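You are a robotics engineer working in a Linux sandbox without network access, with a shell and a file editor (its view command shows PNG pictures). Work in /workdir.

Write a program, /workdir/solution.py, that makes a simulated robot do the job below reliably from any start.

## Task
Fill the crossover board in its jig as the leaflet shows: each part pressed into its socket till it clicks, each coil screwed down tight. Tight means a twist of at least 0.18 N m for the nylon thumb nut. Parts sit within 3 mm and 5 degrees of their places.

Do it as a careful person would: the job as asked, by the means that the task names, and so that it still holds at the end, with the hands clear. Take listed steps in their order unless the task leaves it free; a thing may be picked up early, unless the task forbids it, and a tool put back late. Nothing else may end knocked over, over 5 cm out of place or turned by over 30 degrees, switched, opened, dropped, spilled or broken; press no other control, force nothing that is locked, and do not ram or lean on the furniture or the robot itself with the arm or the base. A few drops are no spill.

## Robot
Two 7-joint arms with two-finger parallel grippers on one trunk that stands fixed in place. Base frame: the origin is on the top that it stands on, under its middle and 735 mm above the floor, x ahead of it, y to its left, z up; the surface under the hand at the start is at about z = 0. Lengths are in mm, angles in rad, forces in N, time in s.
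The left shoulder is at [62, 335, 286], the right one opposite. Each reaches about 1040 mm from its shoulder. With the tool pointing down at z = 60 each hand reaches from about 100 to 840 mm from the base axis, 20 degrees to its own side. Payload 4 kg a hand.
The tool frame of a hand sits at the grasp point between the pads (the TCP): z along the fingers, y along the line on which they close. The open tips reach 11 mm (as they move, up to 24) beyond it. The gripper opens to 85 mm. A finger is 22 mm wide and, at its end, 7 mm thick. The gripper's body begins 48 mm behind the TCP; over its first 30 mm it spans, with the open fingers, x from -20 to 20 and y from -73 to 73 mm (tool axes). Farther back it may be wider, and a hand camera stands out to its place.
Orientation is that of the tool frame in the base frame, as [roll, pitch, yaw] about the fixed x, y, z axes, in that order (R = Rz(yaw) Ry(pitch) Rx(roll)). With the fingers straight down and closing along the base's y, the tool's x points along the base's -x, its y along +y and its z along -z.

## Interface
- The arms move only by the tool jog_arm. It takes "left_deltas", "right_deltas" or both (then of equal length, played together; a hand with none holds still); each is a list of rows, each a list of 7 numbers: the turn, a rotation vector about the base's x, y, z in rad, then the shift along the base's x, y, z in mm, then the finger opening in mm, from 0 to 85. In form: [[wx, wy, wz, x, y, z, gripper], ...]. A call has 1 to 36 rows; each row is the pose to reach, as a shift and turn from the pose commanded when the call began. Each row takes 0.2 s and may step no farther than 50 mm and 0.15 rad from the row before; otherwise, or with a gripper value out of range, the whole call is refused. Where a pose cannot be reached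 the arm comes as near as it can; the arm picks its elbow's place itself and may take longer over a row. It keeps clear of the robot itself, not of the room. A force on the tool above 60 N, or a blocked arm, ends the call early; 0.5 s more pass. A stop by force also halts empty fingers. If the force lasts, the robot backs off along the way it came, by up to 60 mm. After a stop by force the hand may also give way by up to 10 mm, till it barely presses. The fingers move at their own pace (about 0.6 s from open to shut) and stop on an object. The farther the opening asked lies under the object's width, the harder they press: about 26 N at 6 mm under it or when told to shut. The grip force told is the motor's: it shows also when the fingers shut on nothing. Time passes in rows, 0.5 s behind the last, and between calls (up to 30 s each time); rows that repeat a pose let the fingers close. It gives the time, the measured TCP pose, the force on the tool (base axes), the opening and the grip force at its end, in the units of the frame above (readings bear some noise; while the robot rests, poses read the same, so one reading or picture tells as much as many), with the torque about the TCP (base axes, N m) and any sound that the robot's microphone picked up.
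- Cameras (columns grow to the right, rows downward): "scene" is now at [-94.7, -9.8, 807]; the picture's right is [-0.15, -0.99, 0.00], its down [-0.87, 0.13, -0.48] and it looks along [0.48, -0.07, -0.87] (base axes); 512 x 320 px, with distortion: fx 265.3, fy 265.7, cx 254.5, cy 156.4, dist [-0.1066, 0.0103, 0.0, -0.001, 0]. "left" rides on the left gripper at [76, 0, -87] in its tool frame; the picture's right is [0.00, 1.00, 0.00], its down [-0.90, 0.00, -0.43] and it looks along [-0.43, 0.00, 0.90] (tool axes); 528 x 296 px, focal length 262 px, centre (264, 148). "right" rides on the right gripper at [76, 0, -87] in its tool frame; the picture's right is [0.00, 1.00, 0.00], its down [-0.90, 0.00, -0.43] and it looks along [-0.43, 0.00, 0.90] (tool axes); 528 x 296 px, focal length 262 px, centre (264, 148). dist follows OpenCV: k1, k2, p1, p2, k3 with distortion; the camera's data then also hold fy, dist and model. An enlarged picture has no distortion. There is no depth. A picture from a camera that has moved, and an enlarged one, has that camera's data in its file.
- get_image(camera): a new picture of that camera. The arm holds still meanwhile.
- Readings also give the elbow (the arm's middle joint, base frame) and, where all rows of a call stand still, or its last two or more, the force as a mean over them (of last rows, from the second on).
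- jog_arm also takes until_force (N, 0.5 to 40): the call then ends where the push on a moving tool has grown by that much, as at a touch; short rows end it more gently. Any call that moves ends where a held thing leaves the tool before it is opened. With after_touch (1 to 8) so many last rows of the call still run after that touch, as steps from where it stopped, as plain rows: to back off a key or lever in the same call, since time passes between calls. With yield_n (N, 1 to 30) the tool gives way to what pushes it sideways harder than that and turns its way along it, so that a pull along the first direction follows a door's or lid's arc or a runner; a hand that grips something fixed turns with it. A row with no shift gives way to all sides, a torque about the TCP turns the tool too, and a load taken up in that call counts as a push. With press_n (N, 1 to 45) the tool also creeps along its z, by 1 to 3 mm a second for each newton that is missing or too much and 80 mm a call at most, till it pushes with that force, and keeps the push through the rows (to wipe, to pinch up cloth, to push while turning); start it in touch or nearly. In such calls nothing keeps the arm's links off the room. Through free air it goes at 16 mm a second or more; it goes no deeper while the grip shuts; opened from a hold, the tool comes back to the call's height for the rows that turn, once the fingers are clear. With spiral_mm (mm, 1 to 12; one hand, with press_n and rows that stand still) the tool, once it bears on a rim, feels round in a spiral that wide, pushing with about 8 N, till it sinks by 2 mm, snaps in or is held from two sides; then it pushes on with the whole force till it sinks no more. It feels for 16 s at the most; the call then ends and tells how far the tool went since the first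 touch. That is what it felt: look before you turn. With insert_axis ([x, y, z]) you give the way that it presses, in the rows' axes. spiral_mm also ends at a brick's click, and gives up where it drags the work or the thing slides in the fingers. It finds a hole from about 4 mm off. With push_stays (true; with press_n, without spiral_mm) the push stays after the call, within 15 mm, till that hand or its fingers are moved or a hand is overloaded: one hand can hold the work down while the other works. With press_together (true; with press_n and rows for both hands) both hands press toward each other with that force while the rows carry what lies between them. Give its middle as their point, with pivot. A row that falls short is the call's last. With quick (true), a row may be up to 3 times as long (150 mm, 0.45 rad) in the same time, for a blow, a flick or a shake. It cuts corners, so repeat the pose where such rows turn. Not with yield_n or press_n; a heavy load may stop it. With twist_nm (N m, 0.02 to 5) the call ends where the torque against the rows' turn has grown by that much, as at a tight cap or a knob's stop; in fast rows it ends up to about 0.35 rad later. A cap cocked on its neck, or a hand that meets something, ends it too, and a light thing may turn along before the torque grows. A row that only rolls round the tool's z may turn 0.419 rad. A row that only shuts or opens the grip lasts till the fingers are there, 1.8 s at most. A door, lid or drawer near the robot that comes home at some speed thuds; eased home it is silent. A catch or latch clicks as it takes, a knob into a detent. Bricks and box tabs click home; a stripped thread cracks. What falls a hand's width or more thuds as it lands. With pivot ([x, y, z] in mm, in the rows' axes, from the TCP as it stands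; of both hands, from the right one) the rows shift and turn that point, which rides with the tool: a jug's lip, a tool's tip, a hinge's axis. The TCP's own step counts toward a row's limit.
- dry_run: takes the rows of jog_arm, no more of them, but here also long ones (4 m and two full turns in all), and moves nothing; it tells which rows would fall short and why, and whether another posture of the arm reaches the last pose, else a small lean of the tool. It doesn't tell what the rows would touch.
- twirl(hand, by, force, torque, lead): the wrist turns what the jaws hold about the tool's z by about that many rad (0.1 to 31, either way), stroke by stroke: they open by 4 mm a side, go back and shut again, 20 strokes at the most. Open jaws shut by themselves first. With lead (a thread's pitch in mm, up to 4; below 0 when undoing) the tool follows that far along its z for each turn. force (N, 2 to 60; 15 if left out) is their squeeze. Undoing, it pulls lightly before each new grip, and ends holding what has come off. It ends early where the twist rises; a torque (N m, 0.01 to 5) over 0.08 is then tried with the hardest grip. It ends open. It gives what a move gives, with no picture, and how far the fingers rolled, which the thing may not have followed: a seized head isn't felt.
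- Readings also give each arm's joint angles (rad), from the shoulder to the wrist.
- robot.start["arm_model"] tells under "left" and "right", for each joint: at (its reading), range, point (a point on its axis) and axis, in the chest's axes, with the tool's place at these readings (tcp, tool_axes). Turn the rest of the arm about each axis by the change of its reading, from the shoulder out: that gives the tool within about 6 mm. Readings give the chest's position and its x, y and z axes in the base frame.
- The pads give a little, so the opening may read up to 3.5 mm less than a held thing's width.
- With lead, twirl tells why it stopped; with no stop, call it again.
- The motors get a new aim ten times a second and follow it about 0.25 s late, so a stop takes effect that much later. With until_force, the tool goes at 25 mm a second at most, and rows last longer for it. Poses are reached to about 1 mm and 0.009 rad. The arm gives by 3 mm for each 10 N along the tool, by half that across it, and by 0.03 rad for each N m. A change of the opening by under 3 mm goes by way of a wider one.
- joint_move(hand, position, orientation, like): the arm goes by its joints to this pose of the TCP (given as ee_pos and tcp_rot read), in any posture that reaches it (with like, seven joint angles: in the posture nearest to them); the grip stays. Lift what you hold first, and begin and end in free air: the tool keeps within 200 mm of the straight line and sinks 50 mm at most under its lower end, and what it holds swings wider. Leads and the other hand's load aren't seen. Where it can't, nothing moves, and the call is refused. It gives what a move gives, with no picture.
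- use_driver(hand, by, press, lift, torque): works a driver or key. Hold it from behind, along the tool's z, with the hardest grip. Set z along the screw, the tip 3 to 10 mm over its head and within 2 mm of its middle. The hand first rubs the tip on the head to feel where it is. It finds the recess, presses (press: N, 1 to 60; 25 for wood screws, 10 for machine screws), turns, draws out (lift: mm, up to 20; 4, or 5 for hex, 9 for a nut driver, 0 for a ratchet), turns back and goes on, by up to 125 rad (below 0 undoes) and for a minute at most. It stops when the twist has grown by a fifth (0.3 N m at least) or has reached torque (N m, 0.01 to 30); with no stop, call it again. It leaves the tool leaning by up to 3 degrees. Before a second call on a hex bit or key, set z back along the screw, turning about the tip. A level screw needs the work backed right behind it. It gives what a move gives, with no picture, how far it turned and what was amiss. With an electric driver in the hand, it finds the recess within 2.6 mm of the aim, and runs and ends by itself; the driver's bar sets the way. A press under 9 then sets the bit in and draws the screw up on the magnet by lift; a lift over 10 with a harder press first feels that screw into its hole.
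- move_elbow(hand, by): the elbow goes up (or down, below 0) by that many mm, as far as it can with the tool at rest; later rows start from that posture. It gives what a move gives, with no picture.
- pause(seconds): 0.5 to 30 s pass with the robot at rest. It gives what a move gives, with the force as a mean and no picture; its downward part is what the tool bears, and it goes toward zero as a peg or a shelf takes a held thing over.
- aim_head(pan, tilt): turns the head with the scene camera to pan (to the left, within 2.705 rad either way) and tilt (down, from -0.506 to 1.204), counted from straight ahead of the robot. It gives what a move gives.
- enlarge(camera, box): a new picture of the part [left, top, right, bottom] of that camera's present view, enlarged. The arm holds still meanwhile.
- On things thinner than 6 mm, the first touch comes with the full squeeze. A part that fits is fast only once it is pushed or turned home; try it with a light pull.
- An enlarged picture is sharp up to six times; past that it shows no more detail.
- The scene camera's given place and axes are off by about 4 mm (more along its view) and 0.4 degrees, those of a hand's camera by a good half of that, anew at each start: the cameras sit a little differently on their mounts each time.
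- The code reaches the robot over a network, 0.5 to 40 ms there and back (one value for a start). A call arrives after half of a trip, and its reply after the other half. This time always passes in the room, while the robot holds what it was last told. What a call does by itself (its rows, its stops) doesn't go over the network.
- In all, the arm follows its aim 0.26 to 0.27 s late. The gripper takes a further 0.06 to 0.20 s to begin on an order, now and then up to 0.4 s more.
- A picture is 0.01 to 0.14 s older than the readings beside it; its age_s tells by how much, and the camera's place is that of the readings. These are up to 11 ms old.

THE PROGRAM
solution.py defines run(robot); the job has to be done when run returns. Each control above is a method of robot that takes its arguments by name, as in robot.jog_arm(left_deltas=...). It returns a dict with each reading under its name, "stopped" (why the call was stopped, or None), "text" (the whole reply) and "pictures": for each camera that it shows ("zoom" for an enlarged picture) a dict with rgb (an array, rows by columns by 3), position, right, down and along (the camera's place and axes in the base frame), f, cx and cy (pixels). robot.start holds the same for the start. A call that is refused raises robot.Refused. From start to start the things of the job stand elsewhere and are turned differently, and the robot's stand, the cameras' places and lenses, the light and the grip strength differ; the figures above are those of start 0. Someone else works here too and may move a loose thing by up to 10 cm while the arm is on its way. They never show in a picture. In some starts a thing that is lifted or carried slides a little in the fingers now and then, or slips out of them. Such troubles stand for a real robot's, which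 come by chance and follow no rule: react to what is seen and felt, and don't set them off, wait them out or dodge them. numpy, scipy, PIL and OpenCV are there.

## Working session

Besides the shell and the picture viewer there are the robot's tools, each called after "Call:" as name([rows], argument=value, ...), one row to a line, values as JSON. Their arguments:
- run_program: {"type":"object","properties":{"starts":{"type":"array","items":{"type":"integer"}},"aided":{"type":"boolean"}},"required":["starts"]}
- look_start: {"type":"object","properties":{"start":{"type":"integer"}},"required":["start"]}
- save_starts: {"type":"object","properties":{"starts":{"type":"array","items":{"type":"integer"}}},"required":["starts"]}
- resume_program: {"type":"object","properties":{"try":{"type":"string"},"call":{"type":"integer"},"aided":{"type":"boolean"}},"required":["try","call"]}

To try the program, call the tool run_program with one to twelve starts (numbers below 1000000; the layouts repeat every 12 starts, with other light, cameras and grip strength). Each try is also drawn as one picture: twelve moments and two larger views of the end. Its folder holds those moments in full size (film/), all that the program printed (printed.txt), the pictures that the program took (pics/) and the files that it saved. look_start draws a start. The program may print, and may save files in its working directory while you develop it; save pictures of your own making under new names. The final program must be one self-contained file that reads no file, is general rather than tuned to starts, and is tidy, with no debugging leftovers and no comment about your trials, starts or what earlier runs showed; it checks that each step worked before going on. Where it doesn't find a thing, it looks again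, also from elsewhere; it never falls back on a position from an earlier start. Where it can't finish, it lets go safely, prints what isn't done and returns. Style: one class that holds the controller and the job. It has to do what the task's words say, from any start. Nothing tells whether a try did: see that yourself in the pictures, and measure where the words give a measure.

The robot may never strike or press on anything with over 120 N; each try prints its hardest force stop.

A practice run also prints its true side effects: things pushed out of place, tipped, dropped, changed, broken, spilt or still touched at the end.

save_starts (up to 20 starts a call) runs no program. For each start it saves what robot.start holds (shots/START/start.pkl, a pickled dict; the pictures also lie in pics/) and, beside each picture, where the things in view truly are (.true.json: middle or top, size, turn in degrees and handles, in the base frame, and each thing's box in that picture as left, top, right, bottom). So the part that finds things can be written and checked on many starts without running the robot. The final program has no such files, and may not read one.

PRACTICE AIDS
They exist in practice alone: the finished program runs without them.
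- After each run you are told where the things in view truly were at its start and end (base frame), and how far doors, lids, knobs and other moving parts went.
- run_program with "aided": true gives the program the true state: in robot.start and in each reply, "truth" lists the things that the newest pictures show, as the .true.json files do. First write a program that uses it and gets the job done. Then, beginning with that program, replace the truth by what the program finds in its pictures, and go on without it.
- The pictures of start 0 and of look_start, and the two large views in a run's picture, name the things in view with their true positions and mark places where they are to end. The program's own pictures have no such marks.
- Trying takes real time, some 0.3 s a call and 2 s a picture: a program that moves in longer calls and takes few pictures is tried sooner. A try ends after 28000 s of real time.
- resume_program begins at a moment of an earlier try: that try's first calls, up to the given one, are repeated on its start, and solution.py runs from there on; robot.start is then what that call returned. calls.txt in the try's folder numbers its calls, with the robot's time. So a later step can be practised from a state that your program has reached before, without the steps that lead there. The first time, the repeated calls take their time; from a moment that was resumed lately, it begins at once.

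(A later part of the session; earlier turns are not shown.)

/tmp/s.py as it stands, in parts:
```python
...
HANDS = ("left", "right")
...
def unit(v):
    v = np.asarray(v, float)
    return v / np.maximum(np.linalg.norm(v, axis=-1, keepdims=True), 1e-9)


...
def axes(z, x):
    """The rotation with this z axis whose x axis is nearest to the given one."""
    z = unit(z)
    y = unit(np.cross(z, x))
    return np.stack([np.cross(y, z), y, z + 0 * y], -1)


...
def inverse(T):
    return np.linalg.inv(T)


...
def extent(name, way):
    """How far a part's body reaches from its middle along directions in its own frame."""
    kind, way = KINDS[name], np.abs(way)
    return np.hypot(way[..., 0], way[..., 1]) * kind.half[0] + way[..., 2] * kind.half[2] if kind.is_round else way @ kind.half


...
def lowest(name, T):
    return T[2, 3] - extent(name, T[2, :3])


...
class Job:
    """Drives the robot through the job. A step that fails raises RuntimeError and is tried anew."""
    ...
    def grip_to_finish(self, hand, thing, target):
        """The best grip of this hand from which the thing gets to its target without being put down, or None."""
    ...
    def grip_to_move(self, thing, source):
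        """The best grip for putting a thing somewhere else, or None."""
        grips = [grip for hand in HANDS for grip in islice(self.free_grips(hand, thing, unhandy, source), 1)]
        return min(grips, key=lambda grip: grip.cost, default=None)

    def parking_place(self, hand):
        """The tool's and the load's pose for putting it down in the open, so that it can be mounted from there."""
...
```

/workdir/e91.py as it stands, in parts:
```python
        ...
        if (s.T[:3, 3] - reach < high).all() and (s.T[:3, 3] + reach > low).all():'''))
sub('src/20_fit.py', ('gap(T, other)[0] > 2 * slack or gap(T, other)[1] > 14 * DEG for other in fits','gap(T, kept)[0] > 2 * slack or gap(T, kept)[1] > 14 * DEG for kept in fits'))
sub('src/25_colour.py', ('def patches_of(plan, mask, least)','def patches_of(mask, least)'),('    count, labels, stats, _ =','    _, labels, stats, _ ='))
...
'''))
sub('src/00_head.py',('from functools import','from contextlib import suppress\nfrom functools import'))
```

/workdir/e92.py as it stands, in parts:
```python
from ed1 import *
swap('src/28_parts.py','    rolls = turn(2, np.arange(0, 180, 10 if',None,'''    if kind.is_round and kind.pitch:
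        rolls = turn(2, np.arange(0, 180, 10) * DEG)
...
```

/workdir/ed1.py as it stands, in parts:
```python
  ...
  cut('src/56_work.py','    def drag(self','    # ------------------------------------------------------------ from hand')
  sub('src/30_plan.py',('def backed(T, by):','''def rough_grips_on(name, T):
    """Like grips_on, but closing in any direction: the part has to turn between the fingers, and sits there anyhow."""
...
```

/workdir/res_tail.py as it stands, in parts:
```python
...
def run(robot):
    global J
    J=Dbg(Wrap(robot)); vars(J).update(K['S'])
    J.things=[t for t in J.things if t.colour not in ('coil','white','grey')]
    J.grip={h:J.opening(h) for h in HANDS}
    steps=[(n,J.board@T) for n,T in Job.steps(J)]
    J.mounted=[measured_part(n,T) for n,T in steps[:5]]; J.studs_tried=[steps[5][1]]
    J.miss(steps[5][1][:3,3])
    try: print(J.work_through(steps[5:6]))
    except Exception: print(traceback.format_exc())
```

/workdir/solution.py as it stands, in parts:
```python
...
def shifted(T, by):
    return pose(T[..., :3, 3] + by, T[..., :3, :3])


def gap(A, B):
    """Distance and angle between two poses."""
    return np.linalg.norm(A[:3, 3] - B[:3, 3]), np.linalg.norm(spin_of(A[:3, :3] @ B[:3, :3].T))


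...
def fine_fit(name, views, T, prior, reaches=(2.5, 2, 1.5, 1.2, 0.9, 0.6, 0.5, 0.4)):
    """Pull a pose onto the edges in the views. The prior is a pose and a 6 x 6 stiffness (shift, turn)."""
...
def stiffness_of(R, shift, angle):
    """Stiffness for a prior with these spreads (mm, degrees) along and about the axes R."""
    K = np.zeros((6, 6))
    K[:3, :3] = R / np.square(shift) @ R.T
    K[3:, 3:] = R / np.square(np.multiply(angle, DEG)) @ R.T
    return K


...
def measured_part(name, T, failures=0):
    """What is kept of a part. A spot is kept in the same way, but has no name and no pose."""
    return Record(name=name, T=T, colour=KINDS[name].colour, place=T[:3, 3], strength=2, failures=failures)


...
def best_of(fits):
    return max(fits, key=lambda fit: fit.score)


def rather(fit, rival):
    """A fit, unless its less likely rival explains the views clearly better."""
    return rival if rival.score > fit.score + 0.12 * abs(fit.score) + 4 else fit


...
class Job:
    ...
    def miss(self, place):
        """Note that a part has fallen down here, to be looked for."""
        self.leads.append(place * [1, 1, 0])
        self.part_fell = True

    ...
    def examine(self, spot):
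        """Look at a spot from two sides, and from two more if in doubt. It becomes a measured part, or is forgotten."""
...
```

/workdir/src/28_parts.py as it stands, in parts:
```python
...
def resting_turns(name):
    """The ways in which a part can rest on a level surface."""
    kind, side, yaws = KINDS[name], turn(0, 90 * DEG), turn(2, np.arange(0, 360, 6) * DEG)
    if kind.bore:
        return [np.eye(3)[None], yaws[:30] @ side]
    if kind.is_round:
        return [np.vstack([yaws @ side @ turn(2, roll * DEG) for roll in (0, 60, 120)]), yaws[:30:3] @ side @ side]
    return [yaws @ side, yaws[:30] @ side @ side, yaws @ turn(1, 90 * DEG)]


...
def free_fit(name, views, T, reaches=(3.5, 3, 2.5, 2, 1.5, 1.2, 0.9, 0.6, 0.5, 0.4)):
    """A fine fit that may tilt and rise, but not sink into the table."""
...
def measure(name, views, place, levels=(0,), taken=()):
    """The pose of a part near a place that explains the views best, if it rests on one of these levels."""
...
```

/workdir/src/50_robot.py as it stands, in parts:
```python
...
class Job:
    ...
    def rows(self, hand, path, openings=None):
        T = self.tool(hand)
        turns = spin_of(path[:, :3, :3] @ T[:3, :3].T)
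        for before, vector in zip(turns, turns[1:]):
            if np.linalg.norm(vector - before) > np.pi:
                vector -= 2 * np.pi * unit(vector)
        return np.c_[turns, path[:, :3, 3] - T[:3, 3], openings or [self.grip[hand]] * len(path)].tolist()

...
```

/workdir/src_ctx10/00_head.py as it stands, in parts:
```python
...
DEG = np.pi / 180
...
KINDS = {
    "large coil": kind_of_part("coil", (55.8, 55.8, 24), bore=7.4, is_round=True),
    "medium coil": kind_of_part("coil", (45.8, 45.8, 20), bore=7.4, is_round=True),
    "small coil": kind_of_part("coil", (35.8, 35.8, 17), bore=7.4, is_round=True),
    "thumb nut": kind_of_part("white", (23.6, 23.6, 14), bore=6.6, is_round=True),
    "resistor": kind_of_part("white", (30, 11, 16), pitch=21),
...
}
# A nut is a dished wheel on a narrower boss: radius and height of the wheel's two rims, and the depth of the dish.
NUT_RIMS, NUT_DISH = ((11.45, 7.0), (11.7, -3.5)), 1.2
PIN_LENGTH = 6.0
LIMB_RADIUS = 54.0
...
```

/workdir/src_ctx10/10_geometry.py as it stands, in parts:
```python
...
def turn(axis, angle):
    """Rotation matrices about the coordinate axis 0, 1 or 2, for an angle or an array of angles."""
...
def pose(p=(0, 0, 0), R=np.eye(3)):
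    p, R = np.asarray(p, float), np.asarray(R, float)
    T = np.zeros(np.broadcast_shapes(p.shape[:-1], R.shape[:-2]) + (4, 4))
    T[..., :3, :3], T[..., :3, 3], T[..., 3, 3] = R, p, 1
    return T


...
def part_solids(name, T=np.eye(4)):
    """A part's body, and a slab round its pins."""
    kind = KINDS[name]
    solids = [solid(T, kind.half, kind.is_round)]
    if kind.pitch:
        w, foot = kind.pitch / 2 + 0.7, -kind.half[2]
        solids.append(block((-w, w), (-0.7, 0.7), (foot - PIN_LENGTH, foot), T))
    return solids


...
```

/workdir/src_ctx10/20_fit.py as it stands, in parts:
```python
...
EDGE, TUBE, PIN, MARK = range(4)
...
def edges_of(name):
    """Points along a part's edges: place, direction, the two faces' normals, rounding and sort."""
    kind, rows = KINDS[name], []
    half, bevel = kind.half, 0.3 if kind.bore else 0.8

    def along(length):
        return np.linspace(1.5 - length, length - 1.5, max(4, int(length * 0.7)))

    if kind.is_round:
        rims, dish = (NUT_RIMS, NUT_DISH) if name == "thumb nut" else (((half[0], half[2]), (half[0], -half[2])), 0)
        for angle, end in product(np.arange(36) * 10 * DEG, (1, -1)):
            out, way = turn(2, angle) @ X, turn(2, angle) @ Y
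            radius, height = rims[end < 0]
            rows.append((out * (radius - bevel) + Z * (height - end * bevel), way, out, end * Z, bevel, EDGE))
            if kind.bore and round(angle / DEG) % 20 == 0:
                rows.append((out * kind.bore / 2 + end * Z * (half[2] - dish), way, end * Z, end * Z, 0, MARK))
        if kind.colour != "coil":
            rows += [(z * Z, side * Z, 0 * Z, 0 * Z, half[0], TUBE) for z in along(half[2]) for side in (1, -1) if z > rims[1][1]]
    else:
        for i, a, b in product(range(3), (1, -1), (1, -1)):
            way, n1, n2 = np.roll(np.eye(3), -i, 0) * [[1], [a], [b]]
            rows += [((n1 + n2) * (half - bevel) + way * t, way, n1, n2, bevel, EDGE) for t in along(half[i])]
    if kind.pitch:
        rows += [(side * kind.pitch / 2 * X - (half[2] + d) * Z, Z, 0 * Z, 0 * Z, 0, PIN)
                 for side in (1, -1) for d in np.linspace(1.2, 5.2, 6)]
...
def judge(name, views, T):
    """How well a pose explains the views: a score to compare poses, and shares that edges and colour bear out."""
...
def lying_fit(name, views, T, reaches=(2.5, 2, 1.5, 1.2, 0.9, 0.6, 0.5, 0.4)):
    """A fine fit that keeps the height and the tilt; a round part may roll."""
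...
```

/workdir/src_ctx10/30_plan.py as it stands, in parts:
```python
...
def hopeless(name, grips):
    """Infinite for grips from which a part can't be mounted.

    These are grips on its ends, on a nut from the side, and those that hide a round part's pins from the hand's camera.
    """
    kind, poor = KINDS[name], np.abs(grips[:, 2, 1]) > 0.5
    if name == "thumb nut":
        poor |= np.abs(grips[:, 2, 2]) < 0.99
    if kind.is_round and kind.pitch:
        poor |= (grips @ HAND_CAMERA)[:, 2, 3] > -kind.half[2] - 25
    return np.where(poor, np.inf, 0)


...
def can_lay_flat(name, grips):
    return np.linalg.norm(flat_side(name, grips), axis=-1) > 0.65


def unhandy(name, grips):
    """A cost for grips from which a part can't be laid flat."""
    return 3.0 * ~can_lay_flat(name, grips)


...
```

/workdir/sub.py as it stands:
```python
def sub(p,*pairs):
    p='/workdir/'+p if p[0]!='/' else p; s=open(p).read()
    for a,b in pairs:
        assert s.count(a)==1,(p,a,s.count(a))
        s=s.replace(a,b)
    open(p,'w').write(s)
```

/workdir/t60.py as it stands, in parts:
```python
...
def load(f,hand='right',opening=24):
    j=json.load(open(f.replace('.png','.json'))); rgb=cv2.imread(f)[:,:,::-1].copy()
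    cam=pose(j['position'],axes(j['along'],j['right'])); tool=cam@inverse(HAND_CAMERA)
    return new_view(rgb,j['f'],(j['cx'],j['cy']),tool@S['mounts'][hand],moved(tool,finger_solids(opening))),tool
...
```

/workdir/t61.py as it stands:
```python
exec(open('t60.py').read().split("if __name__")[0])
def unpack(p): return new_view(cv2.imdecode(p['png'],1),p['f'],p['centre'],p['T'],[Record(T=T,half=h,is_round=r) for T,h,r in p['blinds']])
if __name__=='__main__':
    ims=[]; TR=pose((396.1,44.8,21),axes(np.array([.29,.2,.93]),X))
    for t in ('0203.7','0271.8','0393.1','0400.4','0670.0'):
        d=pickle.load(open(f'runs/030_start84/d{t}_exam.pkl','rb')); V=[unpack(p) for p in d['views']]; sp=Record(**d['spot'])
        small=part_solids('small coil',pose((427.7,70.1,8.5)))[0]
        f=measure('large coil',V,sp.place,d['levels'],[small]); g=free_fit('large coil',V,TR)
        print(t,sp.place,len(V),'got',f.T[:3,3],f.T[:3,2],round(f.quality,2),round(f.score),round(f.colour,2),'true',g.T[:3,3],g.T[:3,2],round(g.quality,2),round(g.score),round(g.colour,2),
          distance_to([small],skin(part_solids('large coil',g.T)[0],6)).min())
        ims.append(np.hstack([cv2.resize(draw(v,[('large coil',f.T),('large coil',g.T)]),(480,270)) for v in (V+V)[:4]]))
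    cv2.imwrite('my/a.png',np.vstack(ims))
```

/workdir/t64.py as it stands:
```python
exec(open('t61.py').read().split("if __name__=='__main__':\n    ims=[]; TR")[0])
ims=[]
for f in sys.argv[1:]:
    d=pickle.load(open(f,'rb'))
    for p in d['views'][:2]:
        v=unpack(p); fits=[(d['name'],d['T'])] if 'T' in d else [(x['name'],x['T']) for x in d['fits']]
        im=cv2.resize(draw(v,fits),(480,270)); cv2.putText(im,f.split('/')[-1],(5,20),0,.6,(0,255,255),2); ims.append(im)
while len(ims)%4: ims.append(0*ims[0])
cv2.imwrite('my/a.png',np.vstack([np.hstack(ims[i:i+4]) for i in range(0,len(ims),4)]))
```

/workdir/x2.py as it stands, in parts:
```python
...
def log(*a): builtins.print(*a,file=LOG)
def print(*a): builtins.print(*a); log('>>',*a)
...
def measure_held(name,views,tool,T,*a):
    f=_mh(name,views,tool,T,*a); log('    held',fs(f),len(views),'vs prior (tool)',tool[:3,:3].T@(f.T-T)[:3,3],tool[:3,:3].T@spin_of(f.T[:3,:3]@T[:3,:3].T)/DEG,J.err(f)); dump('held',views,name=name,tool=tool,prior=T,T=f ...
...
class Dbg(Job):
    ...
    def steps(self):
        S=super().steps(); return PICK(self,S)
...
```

View /workdir/my/a.png

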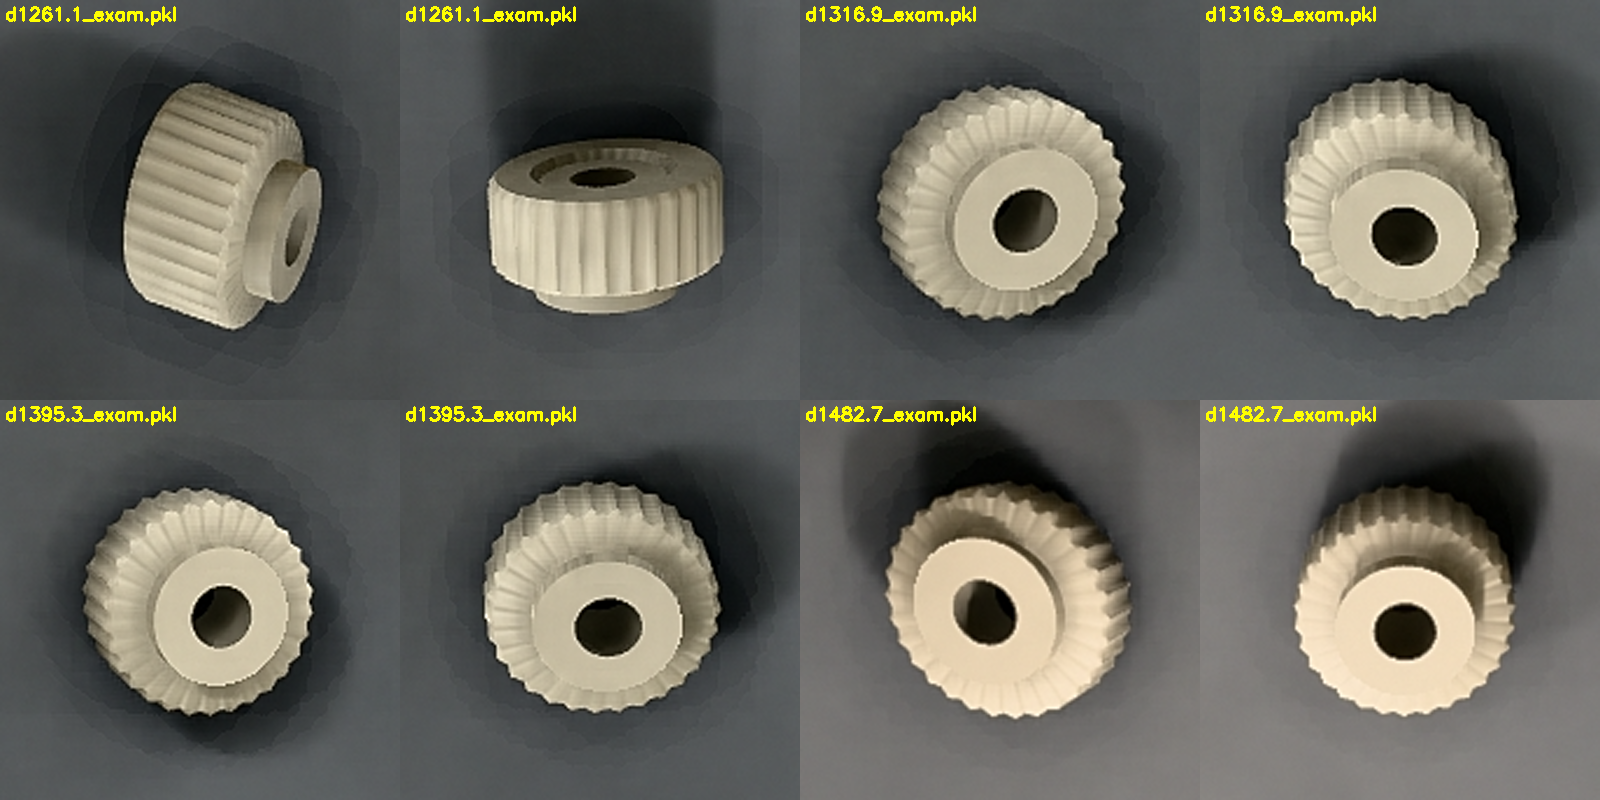

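```bash
cd /workdir; grep -n "^def unit" -A3 src/10_geometry.py; grep -n "^def axes" -A6 src/10_geometry.py; python - <<'E'
from ed1 import *
sub('src/00_head.py',
('''# A nut is a dished wheel on a narrower boss: radius and height of the wheel's two rims, and the depth of the dish.
NUT_RIMS, NUT_DISH = ((11.45, 7.0), (11.7, -3.5)), 1.2
''','''# A nut is a dished wheel on a narrower boss. Radius and height of the wheel's two rims, and of the circles
# on its top and on its underside: the edge of the dish or of the boss, and the bore.
NUT_RIMS = ((11.45, 7.0), (11.7, -3.5))
NUT_CIRCLES = (((7.5, 7.0), (3.3, 5.8)), ((7.4, -7.0), (3.3, -7.0)))
'''))
sub('src/20_fit.py',
('''        rims, dish = (NUT_RIMS, NUT_DISH) if name == "thumb nut" else (((half[0], half[2]), (half[0], -half[2])), 0)
''','''        rims = [(half[0], end * half[2]) for end in (1, -1)]
        circles = [[(kind.bore / 2, height)] if kind.bore else [] for _, height in rims]
        if name == "thumb nut":
            rims, circles = NUT_RIMS, NUT_CIRCLES
'''),
('''            if kind.bore and round(angle / DEG) % 20 == 0:
                rows.append((out * kind.bore / 2 + end * Z * (half[2] - dish), way, end * Z, end * Z, 0, MARK))
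''','''            if round(angle / DEG) % 20 == 0:
                rows += [(out * radius + Z * height, way, end * Z, end * Z, 0, MARK) for radius, height in circles[end < 0]]
'''))
sub('src/28_parts.py',
('''    if kind.bore:
        return [np.eye(3)[None], yaws[:30] @ side]
''','''    if name == "thumb nut":
        return [np.eye(3)[None], yaws[:30] @ side, yaws[30:] @ side, yaws[:1] @ side @ side]
    if kind.bore:
        return [np.eye(3)[None], yaws[:30] @ side]
'''),
('''    if kind.bore:
        return leans
''','''    if kind.bore:
        return np.vstack([leans, leans @ side @ side]) if name == "thumb nut" else leans
'''))
sub('src/30_plan.py',
('''    These are grips on its ends, on a nut from the side, and those that hide a round part's pins from the hand's camera.
''','''    These are grips on its ends, on a nut from anywhere but its top, and those that hide a round part's pins from the camera.
'''),
('''        poor |= np.abs(grips[:, 2, 2]) < 0.99
''','''        poor |= grips[:, 2, 2] > -0.99
'''),
('''    kind = KINDS[name]
    return -grips[..., :3, 2] * ([0, 0, 1] if kind.bore else [1, 1, 0] if kind.is_round else [0, 1, 0])
''','''    kind = KINDS[name]
    share = -grips[..., :3, 2] * ([0, 0, 1] if kind.bore else [1, 1, 0] if kind.is_round else [0, 1, 0])
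    return np.maximum(share, 0) if name == "thumb nut" else share
'''),
('''    """A cost for grips from which a part can't be laid flat."""
    return 3.0 * ~can_lay_flat(name, grips)
''','''    """A cost for grips from which a part can't be laid flat, and an overturned nut can't even be stood on its rim."""
    return 3.0 * ~can_lay_flat(name, grips) + 4.0 * (name == "thumb nut") * (grips[..., 2, 2] > 0.75)
'''))
E
cat > t66.py <<'E'
exec(open('t61.py').read().split("if __name__=='__main__':\n    ims=[]; TR")[0])
import time
k=int(sys.argv[1]); F=[]
for f in sorted(glob.glob('runs/*/d*_exam.pkl'))[::-1]:
    d=pickle.load(open(f,'rb'))
    if any(x['name']=='thumb nut' for x in d['fits']): F.append(f)
t0=time.time()
for f in F[k::2]:
    if time.time()-t0>100: break
    d=pickle.load(open(f,'rb')); V=[unpack(p) for p in d['views']]; sp=Record(**d['spot']); t=time.time(); o=[x for x in d['fits'] if x['name']=='thumb nut'][0]
    r=measure('thumb nut',V,sp.place,d.get('levels',[0]))
    c=r.T[:3,3]; tw=free_fit('thumb nut',V,r.T@pose((0,0,0 if abs(r.T[2,2])>.9 else 3.5),turn(0,np.pi)))
    tw2=judge('thumb nut',V,lying_fit('thumb nut',V,r.T@pose((0,0,0 if abs(r.T[2,2])>.9 else 3.5),turn(0,np.pi))))
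    print(f[5:-9],len(V),'old',o['T'][:3,3].round(1),round(o['T'][2,2],1),round(o['quality'],2),round(o['score']),'new',c.round(1),r.T[:3,2].round(1),round(r.quality,2),round(r.score),'twin level/free',round(tw2.score),round(tw.score),round(time.time()-t,1),flush=True)
E
export OMP_NUM_THREADS=1; (python t66.py 0 > /tmp/a0.txt & python t66.py 1 > /tmp/a1.txt; wait); sort -r /tmp/a0.txt /tmp/a1.txt
```

```text
4:def unit(v):
5-    v = np.asarray(v, float)
6-    return v / np.maximum(np.linalg.norm(v, axis=-1, keepdims=True), 1e-9)
7-
27:def axes(z, x):
28-    """The rotation with this z axis whose x axis is nearest to the given one."""
29-    z = unit(z)
30-    y = unit(np.cross(z, x))
31-    return np.stack([np.cross(y, z), y, z + 0 * y], -1)
32-
33-
034_start84/d1792.9 2 old [138.   12.8   7. ] 1.0 0.45 60 new [138.4  13.1   7. ] [ 0. -0. -1.] 0.55 93 twin level/free 67 59 2.1
034_start84/d1727.4 2 old [135.7  10.2   7. ] 1.0 0.45 60 new [136.2  10.5   7. ] [ 0. -0. -1.] 0.56 94 twin level/free 68 63 2.1
034_start84/d1652.2 2 old [155.1  -2.3   7. ] 1.0 0.46 61 new [154.6  -2.7   7. ] [ 0. -0. -1.] 0.56 94 twin level/free 74 58 2.1
034_start84/d1583.1 2 old [142.1  10.4   7. ] 1.0 0.5 66 new [141.5  10.1   7. ] [-0. -0. -1.] 0.58 97 twin level/free 75 65 2.0
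034_start84/d1482.7 2 old [140.4  12.4   7. ] 1.0 0.43 57 new [140.7  12.1   7. ] [-0. -0. -1.] 0.55 92 twin level/free 69 63 2.2
034_start84/d1395.3 2 old [ 97.9 114.8   7. ] 1.0 0.55 73 new [ 98.1 115.    7. ] [-0. -0. -1.] 0.64 107 twin level/free 87 85 2.1
034_start84/d1316.9 2 old [104.1 125.    7. ] 1.0 0.52 70 new [104.6 125.1   7. ] [ 0.  0. -1.] 0.61 103 twin level/free 84 77 2.1
034_start84/d1261.1 2 old [ 96.2 125.1  11.8] -0.0 0.53 59 new [ 96.8 121.9  11.8] [-0.2  1.   0. ] 0.55 67 twin level/free 62 61 2.0
034_start84/d0976.8 4 old [ 501.  -107.2   14.1] -0.2 0.38 44 new [ 501.1 -109.2   13.7] [ 1.   0.1 -0.2] 0.35 47 twin level/free 39 38 3.9
030_start84/d1428.4 2 old [410.8  83.9   7. ] 1.0 0.69 92 new [410.8  83.9   7. ] [-0.  0.  1.] 0.63 107 twin level/free 84 84 2.0
026_start75/d0976.7 2 old [331.1  55.8   7. ] 1.0 0.68 91 new [331.1  55.8   7. ] [-0.  0.  1.] 0.62 105 twin level/free 79 84 1.9
026_start74/d0721.6 2 old [108.5 119.5   7. ] 1.0 0.72 95 new [108.6 119.5   7. ] [0. 0. 1.] 0.65 110 twin level/free 91 92 2.0
026_start72/d0738.0 2 old [411.3  84.    7. ] 1.0 0.69 92 new [411.4  84.    7. ] [-0. -0.  1.] 0.63 107 twin level/free 80 81 1.9
026_start69/d1281.4 2 old [344.4 199.5   7. ] 1.0 0.69 91 new [344.5 199.5   7. ] [0. 0. 1.] 0.63 107 twin level/free 81 83 1.9
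026_start69/d0651.1 2 old [ 44.4 155.8   7. ] 1.0 0.71 94 new [ 44.5 155.8   7. ] [ 0. -0.  1.] 0.67 113 twin level/free 91 93 1.9
026_start68/d0588.3 2 old [409.6 129.8   7. ] 1.0 0.71 93 new [409.6 129.8   7. ] [ 0. -0.  1.] 0.66 111 twin level/free 87 89 2.0
026_start67/d0848.5 2 old [439.2  38.6   7. ] 1.0 0.7 93 new [439.3  38.6   7. ] [ 0. -0.  1.] 0.63 107 twin level/free 78 82 1.9
026_start65/d1011.7 2 old [395.6 203.4   7. ] 1.0 0.68 91 new [395.6 203.4   7. ] [0. 0. 1.] 0.63 105 twin level/free 81 81 1.9
025_start63/d0935.0 2 old [345.6  71.    7. ] 1.0 0.68 90 new [345.6  71.    7. ] [-0.  0.  1.] 0.61 103 twin level/free 81 82 1.8
025_start62/d0849.9 2 old [111.8 120.    7. ] 1.0 0.66 88 new [111.8 120.    7. ] [ 0. -0.  1.] 0.6 100 twin level/free 80 80 1.8
025_start61/d0804.0 2 old [411.9  69.6   7. ] 1.0 0.66 87 new [411.9  69.7   7. ] [ 0. -0.  1.] 0.59 100 twin level/free 78 86 1.8
025_start60/d0767.0 2 old [409.4  86.7   7. ] 1.0 0.7 93 new [409.4  86.7   7. ] [0. 0. 1.] 0.65 109 twin level/free 86 85 1.9
025_start57/d0766.2 2 old [ 45.6 139.8   7. ] 1.0 0.69 92 new [ 45.7 139.8   7. ] [ 0. -0.  1.] 0.64 108 twin level/free 86 87 1.6
025_start57/d0376.1 2 old [  43.6 -128.5    7. ] 1.0 0.7 93 new [  43.7 -128.5    7. ] [-0. -0.  1.] 0.65 110 twin level/free 81 89 1.8
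025_start56/d0583.1 2 old [410.8 130.3   7. ] 1.0 0.69 92 new [410.9 130.4   7. ] [0. 0. 1.] 0.64 107 twin level/free 86 82 1.6
025_start55/d0620.6 2 old [183.9  23.3   7. ] 1.0 0.66 87 new [183.9  23.3   7. ] [-0.  0.  1.] 0.59 100 twin level/free 82 74 1.7
025_start53/d0789.1 2 old [394.1 207.    7. ] 1.0 0.7 92 new [394.1 207.    7. ] [ 0. -0.  1.] 0.64 108 twin level/free 81 84 1.6
022_start51/d0705.2 2 old [347.2  70.7   7. ] 1.0 0.68 90 new [347.2  70.8   7. ] [-0. -0.  1.] 0.62 104 twin level/free 81 87 1.6
022_start50/d0673.5 2 old [109.9 120.2   7. ] 1.0 0.71 94 new [109.9 120.2   7. ] [0. 0. 1.] 0.65 110 twin level/free 91 88 1.5
022_start48/d0397.4 2 old [409.4  54.1   7. ] 1.0 0.69 92 new [409.4  54.1   7. ] [0. 0. 1.] 0.62 105 twin level/free 88 85 1.6
022_start47/d1502.8 2 old [411.3 139.5   7. ] 1.0 0.65 86 new [411.3 139.5   7. ] [-0.  0.  1.] 0.58 99 twin level/free 73 85 1.5
022_start47/d0697.3 2 old [411.7  76.5   7. ] 1.0 0.66 88 new [411.7  76.5   7. ] [0. 0. 1.] 0.59 100 twin level/free 78 78 1.5
022_start47/d0642.1 2 old [407.3  76.3   7. ] 1.0 0.61 81 new [407.3  76.3   7. ] [0. 0. 1.] 0.57 96 twin level/free 78 80 1.6
022_start45/d0750.8 2 old [  44.8 -134.     7. ] 1.0 0.68 91 new [  44.8 -134.     7. ] [0. 0. 1.] 0.64 107 twin level/free 86 88 1.5
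022_start45/d0602.2 2 old [ 423.3 -175.4    7. ] 1.0 0.65 87 new [ 423.3 -175.4    7. ] [0. 0. 1.] 0.59 100 twin level/free 78 84 1.6
022_start45/d0539.9 2 old [ 419.8 -176.9    7. ] 1.0 0.67 89 new [ 419.9 -176.8    7. ] [ 0. -0.  1.] 0.6 101 twin level/free 83 76 1.5
022_start45/d0380.0 2 old [ 419.5 -176.     7. ] 1.0 0.65 86 new [ 419.8 -176.1    7. ] [ 0. -0.  1.] 0.58 98 twin level/free 74 86 1.8
022_start43/d0780.2 2 old [184.8  25.1   7. ] 1.0 0.69 91 new [184.8  25.1   7. ] [-0. -0.  1.] 0.63 106 twin level/free 84 84 1.6
022_start41/d0683.7 2 old [395.3  41.1   7. ] 1.0 0.67 89 new [395.3  41.1   7. ] [ 0. -0.  1.] 0.6 101 twin level/free 76 76 2.0
016_start36/d0255.2 2 old [ 94.9 114.4   7. ] 1.0 0.67 89 new [ 95.  114.4   7. ] [-0.  0.  1.] 0.59 100 twin level/free 71 78 1.7
015_start33/d0621.2 2 old [ 420.7 -175.8    7. ] 1.0 0.69 91 new [ 420.8 -175.8    7. ] [ 0. -0.  1.] 0.63 106 twin level/free 85 90 2.1
015_start33/d0442.5 2 old [  44.5 -130.4    7. ] 1.0 0.69 92 new [  44.6 -130.5    7. ] [0. 0. 1.] 0.64 107 twin level/free 86 92 2.0
015_start32/d0469.5 2 old [425.7 144.1   7. ] 1.0 0.7 92 new [425.7 144.1   7. ] [0. 0. 1.] 0.64 108 twin level/free 87 84 2.4
015_start31/d0649.9 2 old [184.6  25.4   7. ] 1.0 0.68 90 new [184.6  25.2   7. ] [-0. -0.  1.] 0.62 104 twin level/free 73 86 2.1
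015_start29/d0560.1 2 old [395.9 204.6   7. ] 1.0 0.68 91 new [396.  204.6   7. ] [0. 0. 1.] 0.63 106 twin level/free 89 82 2.3
015_start28/d0327.2 2 old [429.1 169.2   7. ] 1.0 0.7 92 new [429.1 169.2   7. ] [0. 0. 1.] 0.64 107 twin level/free 82 95 2.3
015_start26/d1075.2 2 old [ 151.  -180.6    7. ] 1.0 0.69 91 new [ 151.  -180.6    7. ] [ 0. -0.  1.] 0.62 105 twin level/free 86 87 2.4
015_start26/d1019.5 2 old [394.5 269.9  11.8] -0.0 0.55 54 new [395.  273.3  11.8] [-0.2 -1.   0. ] 0.57 56 twin level/free 56 54 2.4
015_start26/d0968.6 2 old [334.  -17.1  25.6] 0.0 0.44 44 new [334.  -17.3  25.6] [0.3 0.9 0. ] 0.4 46 twin level/free 42 44 2.8
015_start26/d0563.6 2 old [ 92.3 116.2   7. ] 1.0 0.72 95 new [ 92.3 116.2   7. ] [-0. -0.  1.] 0.66 111 twin level/free 92 93 2.3
015_start25/d0450.7 2 old [411.   68.6   7. ] 1.0 0.68 91 new [411.1  68.6   7. ] [ 0. -0.  1.] 0.63 106 twin level/free 77 81 2.2
015_start24/d0592.6 2 old [410.1  84.5   7. ] 1.0 0.7 93 new [410.1  84.6   7. ] [0. 0. 1.] 0.65 109 twin level/free 81 84 2.4
014_start3/d0448.9 2 old [105.4 -78.    7. ] 1.0 0.56 77 new [105.1 -78.2   7. ] [-0.  0.  1.] 0.6 101 twin level/free 65 91 2.3
014_start3/d0289.8 2 old [302.9  40.7   7. ] 1.0 0.61 83 new [303.1  40.8   7. ] [0. 0. 1.] 0.64 108 twin level/free 80 86 2.2
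014_start0/d0527.6 2 old [ 95.9 116.1   7. ] 1.0 0.64 87 new [ 95.7 116.2   7. ] [ 0. -0.  1.] 0.62 105 twin level/free 83 94 2.3
```

```bash
cd /workdir; cat > t67.py <<'E'
exec(open('t61.py').read().split("if __name__=='__main__':\n    ims=[]; TR")[0])
k=sys.argv[1]; R=[]
for f in sorted(glob.glob(f'runs/02[56]*/d*_{k}.pkl')):
    d=pickle.load(open(f,'rb'))
    if d['name']!='thumb nut': continue
    V=[unpack(p) for p in d['views']]
    if k=='held':
        r=measure_held('thumb nut',V,d['tool'],d['prior']); R.append((r.quality,gap(r.T,d['prior'])[0],gap(d['T'],d['prior'])[0]))
    else:
        part=d['T']; prior,starts=stiffness_of(np.eye(3),(0.2,0.2,5),(1,1,1)),shifted(part,np.outer([0,2,4,6],Z))
        fits=[judge('thumb nut',V,fine_fit('thumb nut',V,T,(T,prior),(1.2,.9,.6,.4))) for T in starts]; r=rather(fits[0],best_of(fits)); R.append((r.quality,r.T[2,3]-part[2,3],0))
R=np.array(R); print(k,len(R)); print(np.percentile(R,[0,5,25,50,75,95,100],axis=0).T)
E
export OMP_NUM_THREADS=1; (python t67.py held > /tmp/a0.txt & python t67.py seat > /tmp/a1.txt; wait); cat /tmp/a0.txt /tmp/a1.txt
python mk_res.py; cat src/*.py x2.py res_tail.py > solution.py
```

```text
held 72
[[0.34 0.39 0.43 0.46 0.5  0.53 0.55]
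 [0.07 0.13 0.31 0.54 0.73 1.28 2.57]
 [0.11 0.15 0.31 0.52 0.82 1.22 2.86]]
seat 81
[[-0.24  0.5   0.58  0.62  0.64  0.67  0.67]
 [-1.36 -0.83 -0.2   0.23  0.69  4.45  5.77]
 [ 0.    0.    0.    0.    0.    0.    0.  ]]
```

Call:
resume_program(try="027_start84", call=399)

```text
start 84: the program ran to its end; ended at 1691 s after 440 calls; force stops 0; side effects: none; picture: runs/035_start84/film.png
truly, at the start (base frame, mm): large copper coil middle [388.0, 143.0, 12.0], turned 136.0 degrees; medium copper coil middle [460.0, 303.0, 10.0], turned 170.0 degrees; small copper coil middle [428.0, 71.0, 9.0], turned 0.0 degrees; blue capacitor middle [144.0, -213.0, 10.0], turned -98.0 degrees; ceramic resistor middle [225.0, 277.0, 6.0], turned 73.0 degrees; yellow capacitor middle [202.0, -271.0, 9.0], turned 84.0 degrees; ceramic resistor middle [155.0, -81.0, 6.0], turned -53.0 degrees; ceramic resistor middle [151.0, -323.0, 6.0], turned 168.0 degrees; yellow capacitor middle [189.0, 143.0, 9.0], turned 177.0 degrees; blue capacitor middle [291.0, -328.0, 15.0], turned -87.0 degrees; green terminal block middle [424.0, -450.0, 7.0], turned 1.0 degrees; red capacitor middle [387.0, 299.0, 6.0], turned -113.0 degrees; plug-in fuse middle [190.0, -187.0, 5.0], turned 54.0 degrees; grey terminal block middle [468.0, -132.0, 7.0], turned -78.0 degrees; red capacitor middle [456.0, 193.0, 6.0], turned 89.0 degrees; grey terminal block middle [221.0, -105.0, 7.0], turned 95.0 degrees
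truly, at the end (base frame, mm): large copper coil middle [372.0, -82.0, 26.0], turned 101.0 degrees; medium copper coil middle [372.0, -169.0, 24.0], turned 114.0 degrees; small copper coil middle [372.0, -255.0, 22.0], turned -22.0 degrees; blue capacitor middle [144.0, -213.0, 10.0], turned -98.0 degrees; ceramic resistor middle [225.0, 277.0, 6.0], turned 73.0 degrees; yellow capacitor middle [202.0, -271.0, 9.0], turned 84.0 degrees; ceramic resistor middle [155.0, -81.0, 6.0], turned -53.0 degrees; ceramic resistor middle [151.0, -323.0, 6.0], turned 168.0 degrees; yellow capacitor middle [189.0, 143.0, 9.0], turned 177.0 degrees; blue capacitor middle [285.0, -333.0, 10.0], turned -151.0 degrees; green terminal block middle [424.0, -450.0, 7.0], turned 1.0 degrees; red capacitor middle [387.0, 299.0, 6.0], turned -113.0 degrees; plug-in fuse middle [190.0, -187.0, 5.0], turned 54.0 degrees; grey terminal block middle [468.0, -132.0, 7.0], turned -78.0 degrees; red capacitor middle [456.0, 193.0, 6.0], turned 89.0 degrees; grey terminal block middle [221.0, -105.0, 7.0], turned 95.0 degrees
[]
```

```bash
cd /workdir; cp final_v1.py solution.py; cut -c1-260 runs/035_start84/log.txt | grep -v "examine.*\[\]$" | head -70; grep -c "examine.*\[\]$" runs/035_start84/log.txt; python t64.py runs/035_start84/d*_held.pkl runs/035_start84/d*_seat.pkl
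```

```text
  930 scan [ 372. -255.    0.] [('yellow', [192.0, -245.0]), ('yellow', [210.0, -302.0]), ('yellow', [202.0, 57.0]), ('blue', [284.0, -232.0]), ('blue', [286.0, -291.0]), ('blue', [133.0, -161.0]), ('orange', [358.0, -48.0]), ('orange', [368.0, 28.0]), ('orang
930 #9 real20 INSTALL thumb nut [ 372. -255.   38.]
    stands_out inf 
  946 examine white [151. -77.  10.] [0] ['resistor q0.66 s74 c0.68 w111 [153.3 -78.5   5.5] up[0. 1. 0.]']
  1001 examine white [ 492. -110.   10.] [0] ['grey terminal block q0.50 s60 c0.70 w118 [ 470.5 -131.7    7.6] up[0.  1.  0.1]']
  1049 examine grey [218. -88.  10.] [0] ['grey terminal block q0.55 s68 c0.64 w123 [ 223.8 -104.5    7. ] up[0. 1. 0.]']
  1217 scan [ 169. -575.   10.] []
  1221 scan [ 274. -666.   10.] [('coil', [199.0, -362.0])]
  1235 examine white [225. 273.  10.] [0] ['resistor q0.73 s72 c0.81 w99 [224.1 274.4   5.5] up[-0.  1. -0.]']
  1259 examine white [ 154. -324.   10.] [0] ['resistor q0.62 s66 c0.57 w106 [ 154.5 -323.7    5.5] up[ 0.  1. -0.]']
  1272 examine white [ 376. -234.   10.] [13.8, 20.8, np.float64(30.716102243423478)] ['thumb nut q0.43 s53 c0.35 w124 [ 361.5 -225.1   25.6] up[-0.3  1.   0. ]']
  1389 #322 pick thumb nut left [ 361. -225.   26.] c4.8 tilt1 play5 Z grip[ 1.48 17.03 -0.  ] z[ 0.27 -0.96 -0.  ]
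    in left d[-0.66  0.08  0.09] r[-0.11  0.12  0.16]
    closed left 14.0 14.0 19.9 [0.5, 0.9, -0.5]
  1416 set_aside left thumb nut
    at [410.14 114.93  18.66]
  1431 examine white [410. 115.  19.] [0] ['thumb nut q0.56 s65 c0.69 w116 [410.5 127.7  11.8] up[ 0.1  1.  -0. ]']
  1431 #350 pick thumb nut right [411. 128.  12.] c3.1 tilt0 play5 X grip[ 0.98 13.4  -0.05] z[-0.07 -1.    0.  ]
    in right d[-0.09 -0.52 -0.85] r[ 0.09  0.11 -0.15]
    closed right 23.6 23.3 21.7 [-0.5, 0.4, 0.3]
  1461 set_aside right thumb nut
    1471 #367 jog_arm right {'until_force': 4} F[-1.1, 0.7, 0.2] p[404.5, 120.1, 25.9] op23.3 ["stopped in row 16 (right hand): the force on the tool changed by as much as was asked; the commanded pose now lies on the row's line, as far along as the tool got"]
    at [410.14 114.93  13.61]
  1487 examine white [410. 115.  14.] [0] ['thumb nut q0.59 s99 c0.76 w168 [400.6 122.2   7. ] up[ 0. -0.  1.]']
  1499 examine red [457. 193.  10.] [0] ['red capacitor q0.72 s81 c0.95 w112 [459.2 193.3   5.5] up[0. 1. 0.]']
  1505 #395 pick thumb nut left [401. 122.   7.] c0.2 tilt0 play5 X grip[ 0.   -0.   18.25] z[-0.  0. -1.]
    in left d[-0.45  0.02 -0.2 ] r[-0.09 -0.17 -0.43]
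    closed left 23.6 23.7 17.9 [-1.1, -0.5, 0.0]
    held thumb nut q0.47 s35 c0.66 w75 1 vs prior (tool) [-0.59  0.08  0.29] [ 0.14  0.14 -2.55] 
    1535 #416 jog_arm left {'until_force': 4} F[3.2, -1.1, 0.0] p[371.4, -254.2, 61.6] op22.9 ["stopped in row 13 (left hand): the force on the tool changed by as much as was asked; the commanded pose now lies on the row's line, as far along as the tool got"]
    height d[-0.99  0.74  5.24] r[0.15 0.04 0.18] [3.2, -1.1, 0.0]
    1544 #417 jog_arm left {'press_n': 10, 'insert_axis': [0, 0, -1], 'spiral_mm': 3} F[0.3, 1.1, 0.5] p[372.3, -254.6, 61.1] op22.9 ['the left tool went since the first touch: [1.0, -0.6, -0.4]', 'stopped in row 3 (left hand): it sank and bears again, or is h
    height d[-0.22  0.55  4.74] r[0.05 0.66 0.41] [0.3, 1.1, 0.5]
    1687 #435 twirl left {'hand': 'left', 'by': 10, 'lead': 1.0, 'force': 45, 'torque': 0.3} F[0.6, 0.6, -0.9] p[372.2, -254.7, 58.0] op35.9 ['fingers rolled: 9.198', 'strokes: 7', 'stopped: the twist at the wrist rose to the torque asked for']
    stands_out 0.5560764849639313 
>> []
29
```

View /workdir/my/a.png

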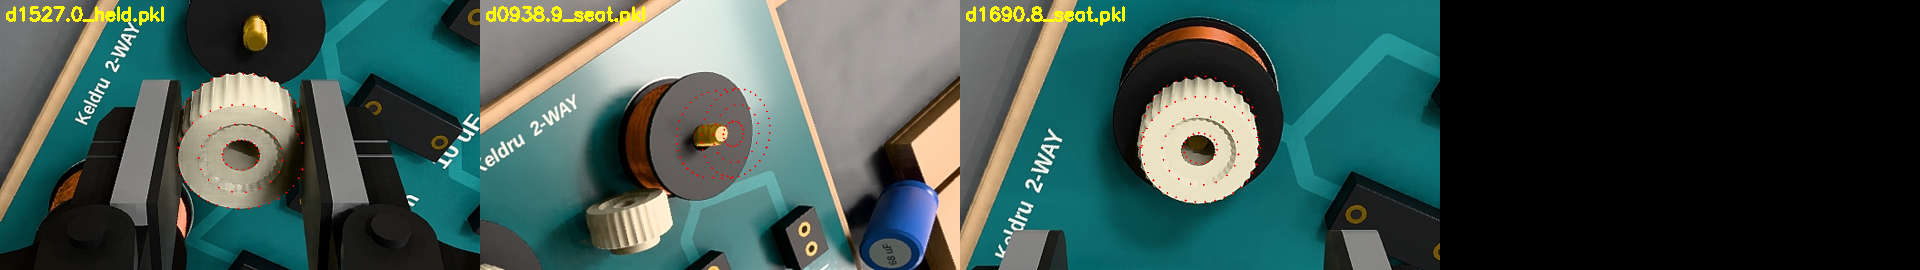

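```bash
cd /workdir; ls runs/035_start84/d127*; python - <<'E'
import pickle,glob,numpy as np
d=pickle.load(open(glob.glob('runs/035_start84/d127[12]*_exam.pkl')[0],'rb')); T=d['fits'][0]['T']
s=open('res_tail.py').read()
s=s.replace("    J.miss(steps[5][1][:3,3])\n",f"""    J.studs_tried=[]
    J.things+=[Record(name=None,colour='red',place=np.array([x,y,10.]),strength=1,failures=0) for x,y in ((225,277),(155,-81),(151,-323),(468,-132),(221,-105))]
    J.things.append(measured_part('thumb nut',np.array({T.tolist()})))
    global identify
    inner=identify; seen=[]
    def identify(*a):
        F=inner(*a)
        for f in F:
            if f.name=='thumb nut':
                if f.T[2,2]<-.9: seen.append(1)
                elif abs(f.T[2,2])<.5 and not seen: f.T=f.T@pose((0,0,3.5),turn(0,np.pi)); log('   LIED')
        return F
""")
open('res_tail2.py','w').write(s)
E
cat src/*.py x2.py res_tail2.py > solution.py; python -c "import ast;ast.parse(open('solution.py').read())"
```

```text
runs/035_start84/d1271.9_exam.pkl
```

Call:
resume_program(try="027_start84", call=399)

```text
start 84: the program ran to its end; ended at 1154 s after 71 calls; force stops 0; side effects: none; picture: runs/036_start84/film.png
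truly, at the start (base frame, mm): large copper coil middle [388.0, 143.0, 12.0], turned 136.0 degrees; medium copper coil middle [460.0, 303.0, 10.0], turned 170.0 degrees; small copper coil middle [428.0, 71.0, 9.0], turned 0.0 degrees; blue capacitor middle [144.0, -213.0, 10.0], turned -98.0 degrees; ceramic resistor middle [225.0, 277.0, 6.0], turned 73.0 degrees; yellow capacitor middle [202.0, -271.0, 9.0], turned 84.0 degrees; ceramic resistor middle [155.0, -81.0, 6.0], turned -53.0 degrees; ceramic resistor middle [151.0, -323.0, 6.0], turned 168.0 degrees; yellow capacitor middle [189.0, 143.0, 9.0], turned 177.0 degrees; blue capacitor middle [291.0, -328.0, 15.0], turned -87.0 degrees; green terminal block middle [424.0, -450.0, 7.0], turned 1.0 degrees; red capacitor middle [387.0, 299.0, 6.0], turned -113.0 degrees; plug-in fuse middle [190.0, -187.0, 5.0], turned 54.0 degrees; grey terminal block middle [468.0, -132.0, 7.0], turned -78.0 degrees; red capacitor middle [456.0, 193.0, 6.0], turned 89.0 degrees; grey terminal block middle [221.0, -105.0, 7.0], turned 95.0 degrees
truly, at the end (base frame, mm): large copper coil middle [372.0, -82.0, 26.0], turned 101.0 degrees; medium copper coil middle [373.0, -169.0, 24.0], turned 114.0 degrees; small copper coil middle [373.0, -255.0, 22.0], turned -21.0 degrees; blue capacitor middle [144.0, -213.0, 10.0], turned -98.0 degrees; ceramic resistor middle [225.0, 277.0, 6.0], turned 73.0 degrees; yellow capacitor middle [202.0, -271.0, 9.0], turned 84.0 degrees; ceramic resistor middle [155.0, -81.0, 6.0], turned -53.0 degrees; ceramic resistor middle [151.0, -323.0, 6.0], turned 168.0 degrees; yellow capacitor middle [189.0, 143.0, 9.0], turned 177.0 degrees; blue capacitor middle [293.0, -329.0, 15.0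], turned -90.0 degrees; green terminal block middle [424.0, -450.0, 7.0], turned 1.0 degrees; red capacitor middle [387.0, 299.0, 6.0], turned -113.0 degrees; plug-in fuse middle [190.0, -187.0, 5.0], turned 54.0 degrees; grey terminal block middle [468.0, -132.0, 7.0], turned -78.0 degrees; red capacitor middle [456.0, 193.0, 6.0], turned 89.0 degrees; grey terminal block middle [221.0, -105.0, 7.0], turned 95.0 degrees
[]
```

```bash
cd /workdir; cp final_v1.py solution.py; cut -c1-240 runs/036_start84/log.txt | head -50
```

```text
925 #1 real14 INSTALL thumb nut [ 372. -255.   38.]
  925 #1 pick thumb nut left [ 361. -225.   26.] c4.8 tilt1 play5 Z grip[ 1.48 17.03 -0.  ] z[ 0.27 -0.96 -0.  ]
    in left d[-0.11 -0.25 -0.8 ] r[-0.05 -0.29  0.05]
    closed left 14.0 13.9 19.8 [0.5, -0.3, -0.1]
  946 set_aside left thumb nut
    at [410.13  84.93  18.13]
  962 examine white [410.  85.  18.] [0] ['thumb nut q0.61 s102 c0.70 w168 [402.7  75.3   7. ] up[-0.  0.  1.]']
  962 #26 pick thumb nut left [403.  75.   7.] c0.1 tilt0 play5 Y grip[-0.    0.   18.25] z[ 0. -0. -1.]
    in left d[ 0.23 -0.25  0.36] r[-0.49 -0.17 -0.01]
    closed left 23.6 23.1 22.2 [0.4, 0.0, 0.7]
    held thumb nut q0.43 s30 c0.63 w70 1 vs prior (tool) [ 0.04 -0.    0.21] [-0.05  0.64  1.67] 
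    992 #45 jog_arm left {'until_force': 4} F[0.3, 0.4, 0.9] p[372.7, -255.9, 62.2] op23.1 ["stopped in row 11 (left hand): the force on the tool changed by as much as was asked; the commanded pose now lies on the row's line, as far along a
    height d[ 0.5  -0.09  5.49] r[-0.05  0.07 -0.03] [0.3, 0.4, 0.9]
    999 #46 jog_arm left {'press_n': 10, 'insert_axis': [0, 0, -1], 'spiral_mm': 3} F[0.7, -0.8, 1.0] p[371.3, -254.8, 62.0] op23.1 ['the left tool went since the first touch: [-1.3, 1.3, -0.2]', 'stopped in row 3 (left hand): it sank and b
    height d[-0.74  0.01  5.28] r[-0.51 -1.51 -0.54] [0.7, -0.8, 1.0]
    1134 #62 twirl left {'hand': 'left', 'by': 10, 'lead': 1.0, 'force': 45, 'torque': 0.3} F[0.4, -0.3, -0.5] p[373.3, -255.0, 59.7] op35.8 ['fingers rolled: 10.001', 'strokes: 6']
    1151 #66 twirl left {'hand': 'left', 'by': 10, 'lead': 1.0, 'force': 45, 'torque': 0.27} F[0.2, -0.3, 0.6] p[372.4, -254.7, 59.9] op36.8 ['fingers rolled: 0.367', 'strokes: 2', 'stopped: the twist at the wrist rose to the torque asked f
    stands_out 0.09860870489107043 
>> []
```

```bash
cd /workdir; cat > t68.py <<'E'
exec(open('t60.py').read().split("if __name__")[0])
st=pickle.load(open('shots/84/start.pkl','rb'))
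class Rb: start=st
j=Job(Rb); vars(j).update(pickle.load(open('runs/034_start84/state0345.pkl','rb'))); j.now=dict(st)
j.things=[t for t in j.things if t.name and t.name!='thumb nut']; tg=j.to_do[0][1]
for p in ((140,10),(410,110),(200,-420)):
    T=pose((*p,7),turn(0,np.pi)); print(p)
    for k in range(4):
        t=measured_part('thumb nut',T)
        if any(j.grip_to_finish(h,t,tg) for h in HANDS): print('  can finish'); break
        g=j.grip_to_move(t,grips_on) or j.grip_to_move(t,rough_grips_on); h=g.hand
        j.load[h]=Record(name='thumb nut',T=inverse(g.T),width=g.width,failures=0); j.grip[h]=15
        tool,part=j.parking_place(h); j.load[h]=None
        a=np.degrees(np.arccos(part[2,2])); print('  ',h,'grip tilt',round(np.degrees(np.arccos(-(T@g.T)[2,2]))),'width',g.width,'-> axis from up',round(a),'drop',round(lowest('thumb nut',part),1),'tool tilt',round(np.degrees(np.arccos(-tool[2,2]))),part[:3,3])
        z=Z if a<65 else -Z if a>115 else unit(part[:3,2]*[1,1,0]); R=axes(z,part[:3,0]); T=pose((*part[:2,3],extent('thumb nut',R[2])),R)
E
OMP_NUM_THREADS=1 timeout 150 python t68.py; cat src/*.py > /tmp/s.py; python t50.py
```

```text
(140, 10)
   right grip tilt 48 width 23.6 -> axis from up 97 drop 0.5 tool tilt 35 [410.18 204.93  13.04]
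   right grip tilt 0 width 23.6 -> axis from up 55 drop -0.1 tool tilt 35 [410.18 204.93  13.59]
  can finish
(410, 110)
   right grip tilt 48 width 23.6 -> axis from up 97 drop -0.0 tool tilt 35 [410.18 204.93  12.56]
   right grip tilt 0 width 23.6 -> axis from up 55 drop -0.0 tool tilt 35 [410.18 204.93  13.68]
  can finish
(200, -420)
   right grip tilt 48 width 23.6 -> axis from up 97 drop 0.1 tool tilt 35 [410.18 204.93  12.7 ]
   right grip tilt 0 width 23.6 -> axis from up 55 drop -0.1 tool tilt 35 [410.18 204.93  13.59]
  can finish
unused top ['run']
unused methods ['__init__']
unused attrs set()
unused record fields set()
2139 lines; >140: 0 >130: 19 >120: 78
```

```bash
cd /workdir; cat src/*.py > solution.py; cp solution.py final_v2.py; python -c "import ast;ast.parse(open('solution.py').read())" && echo ok
```

```text
ok
```

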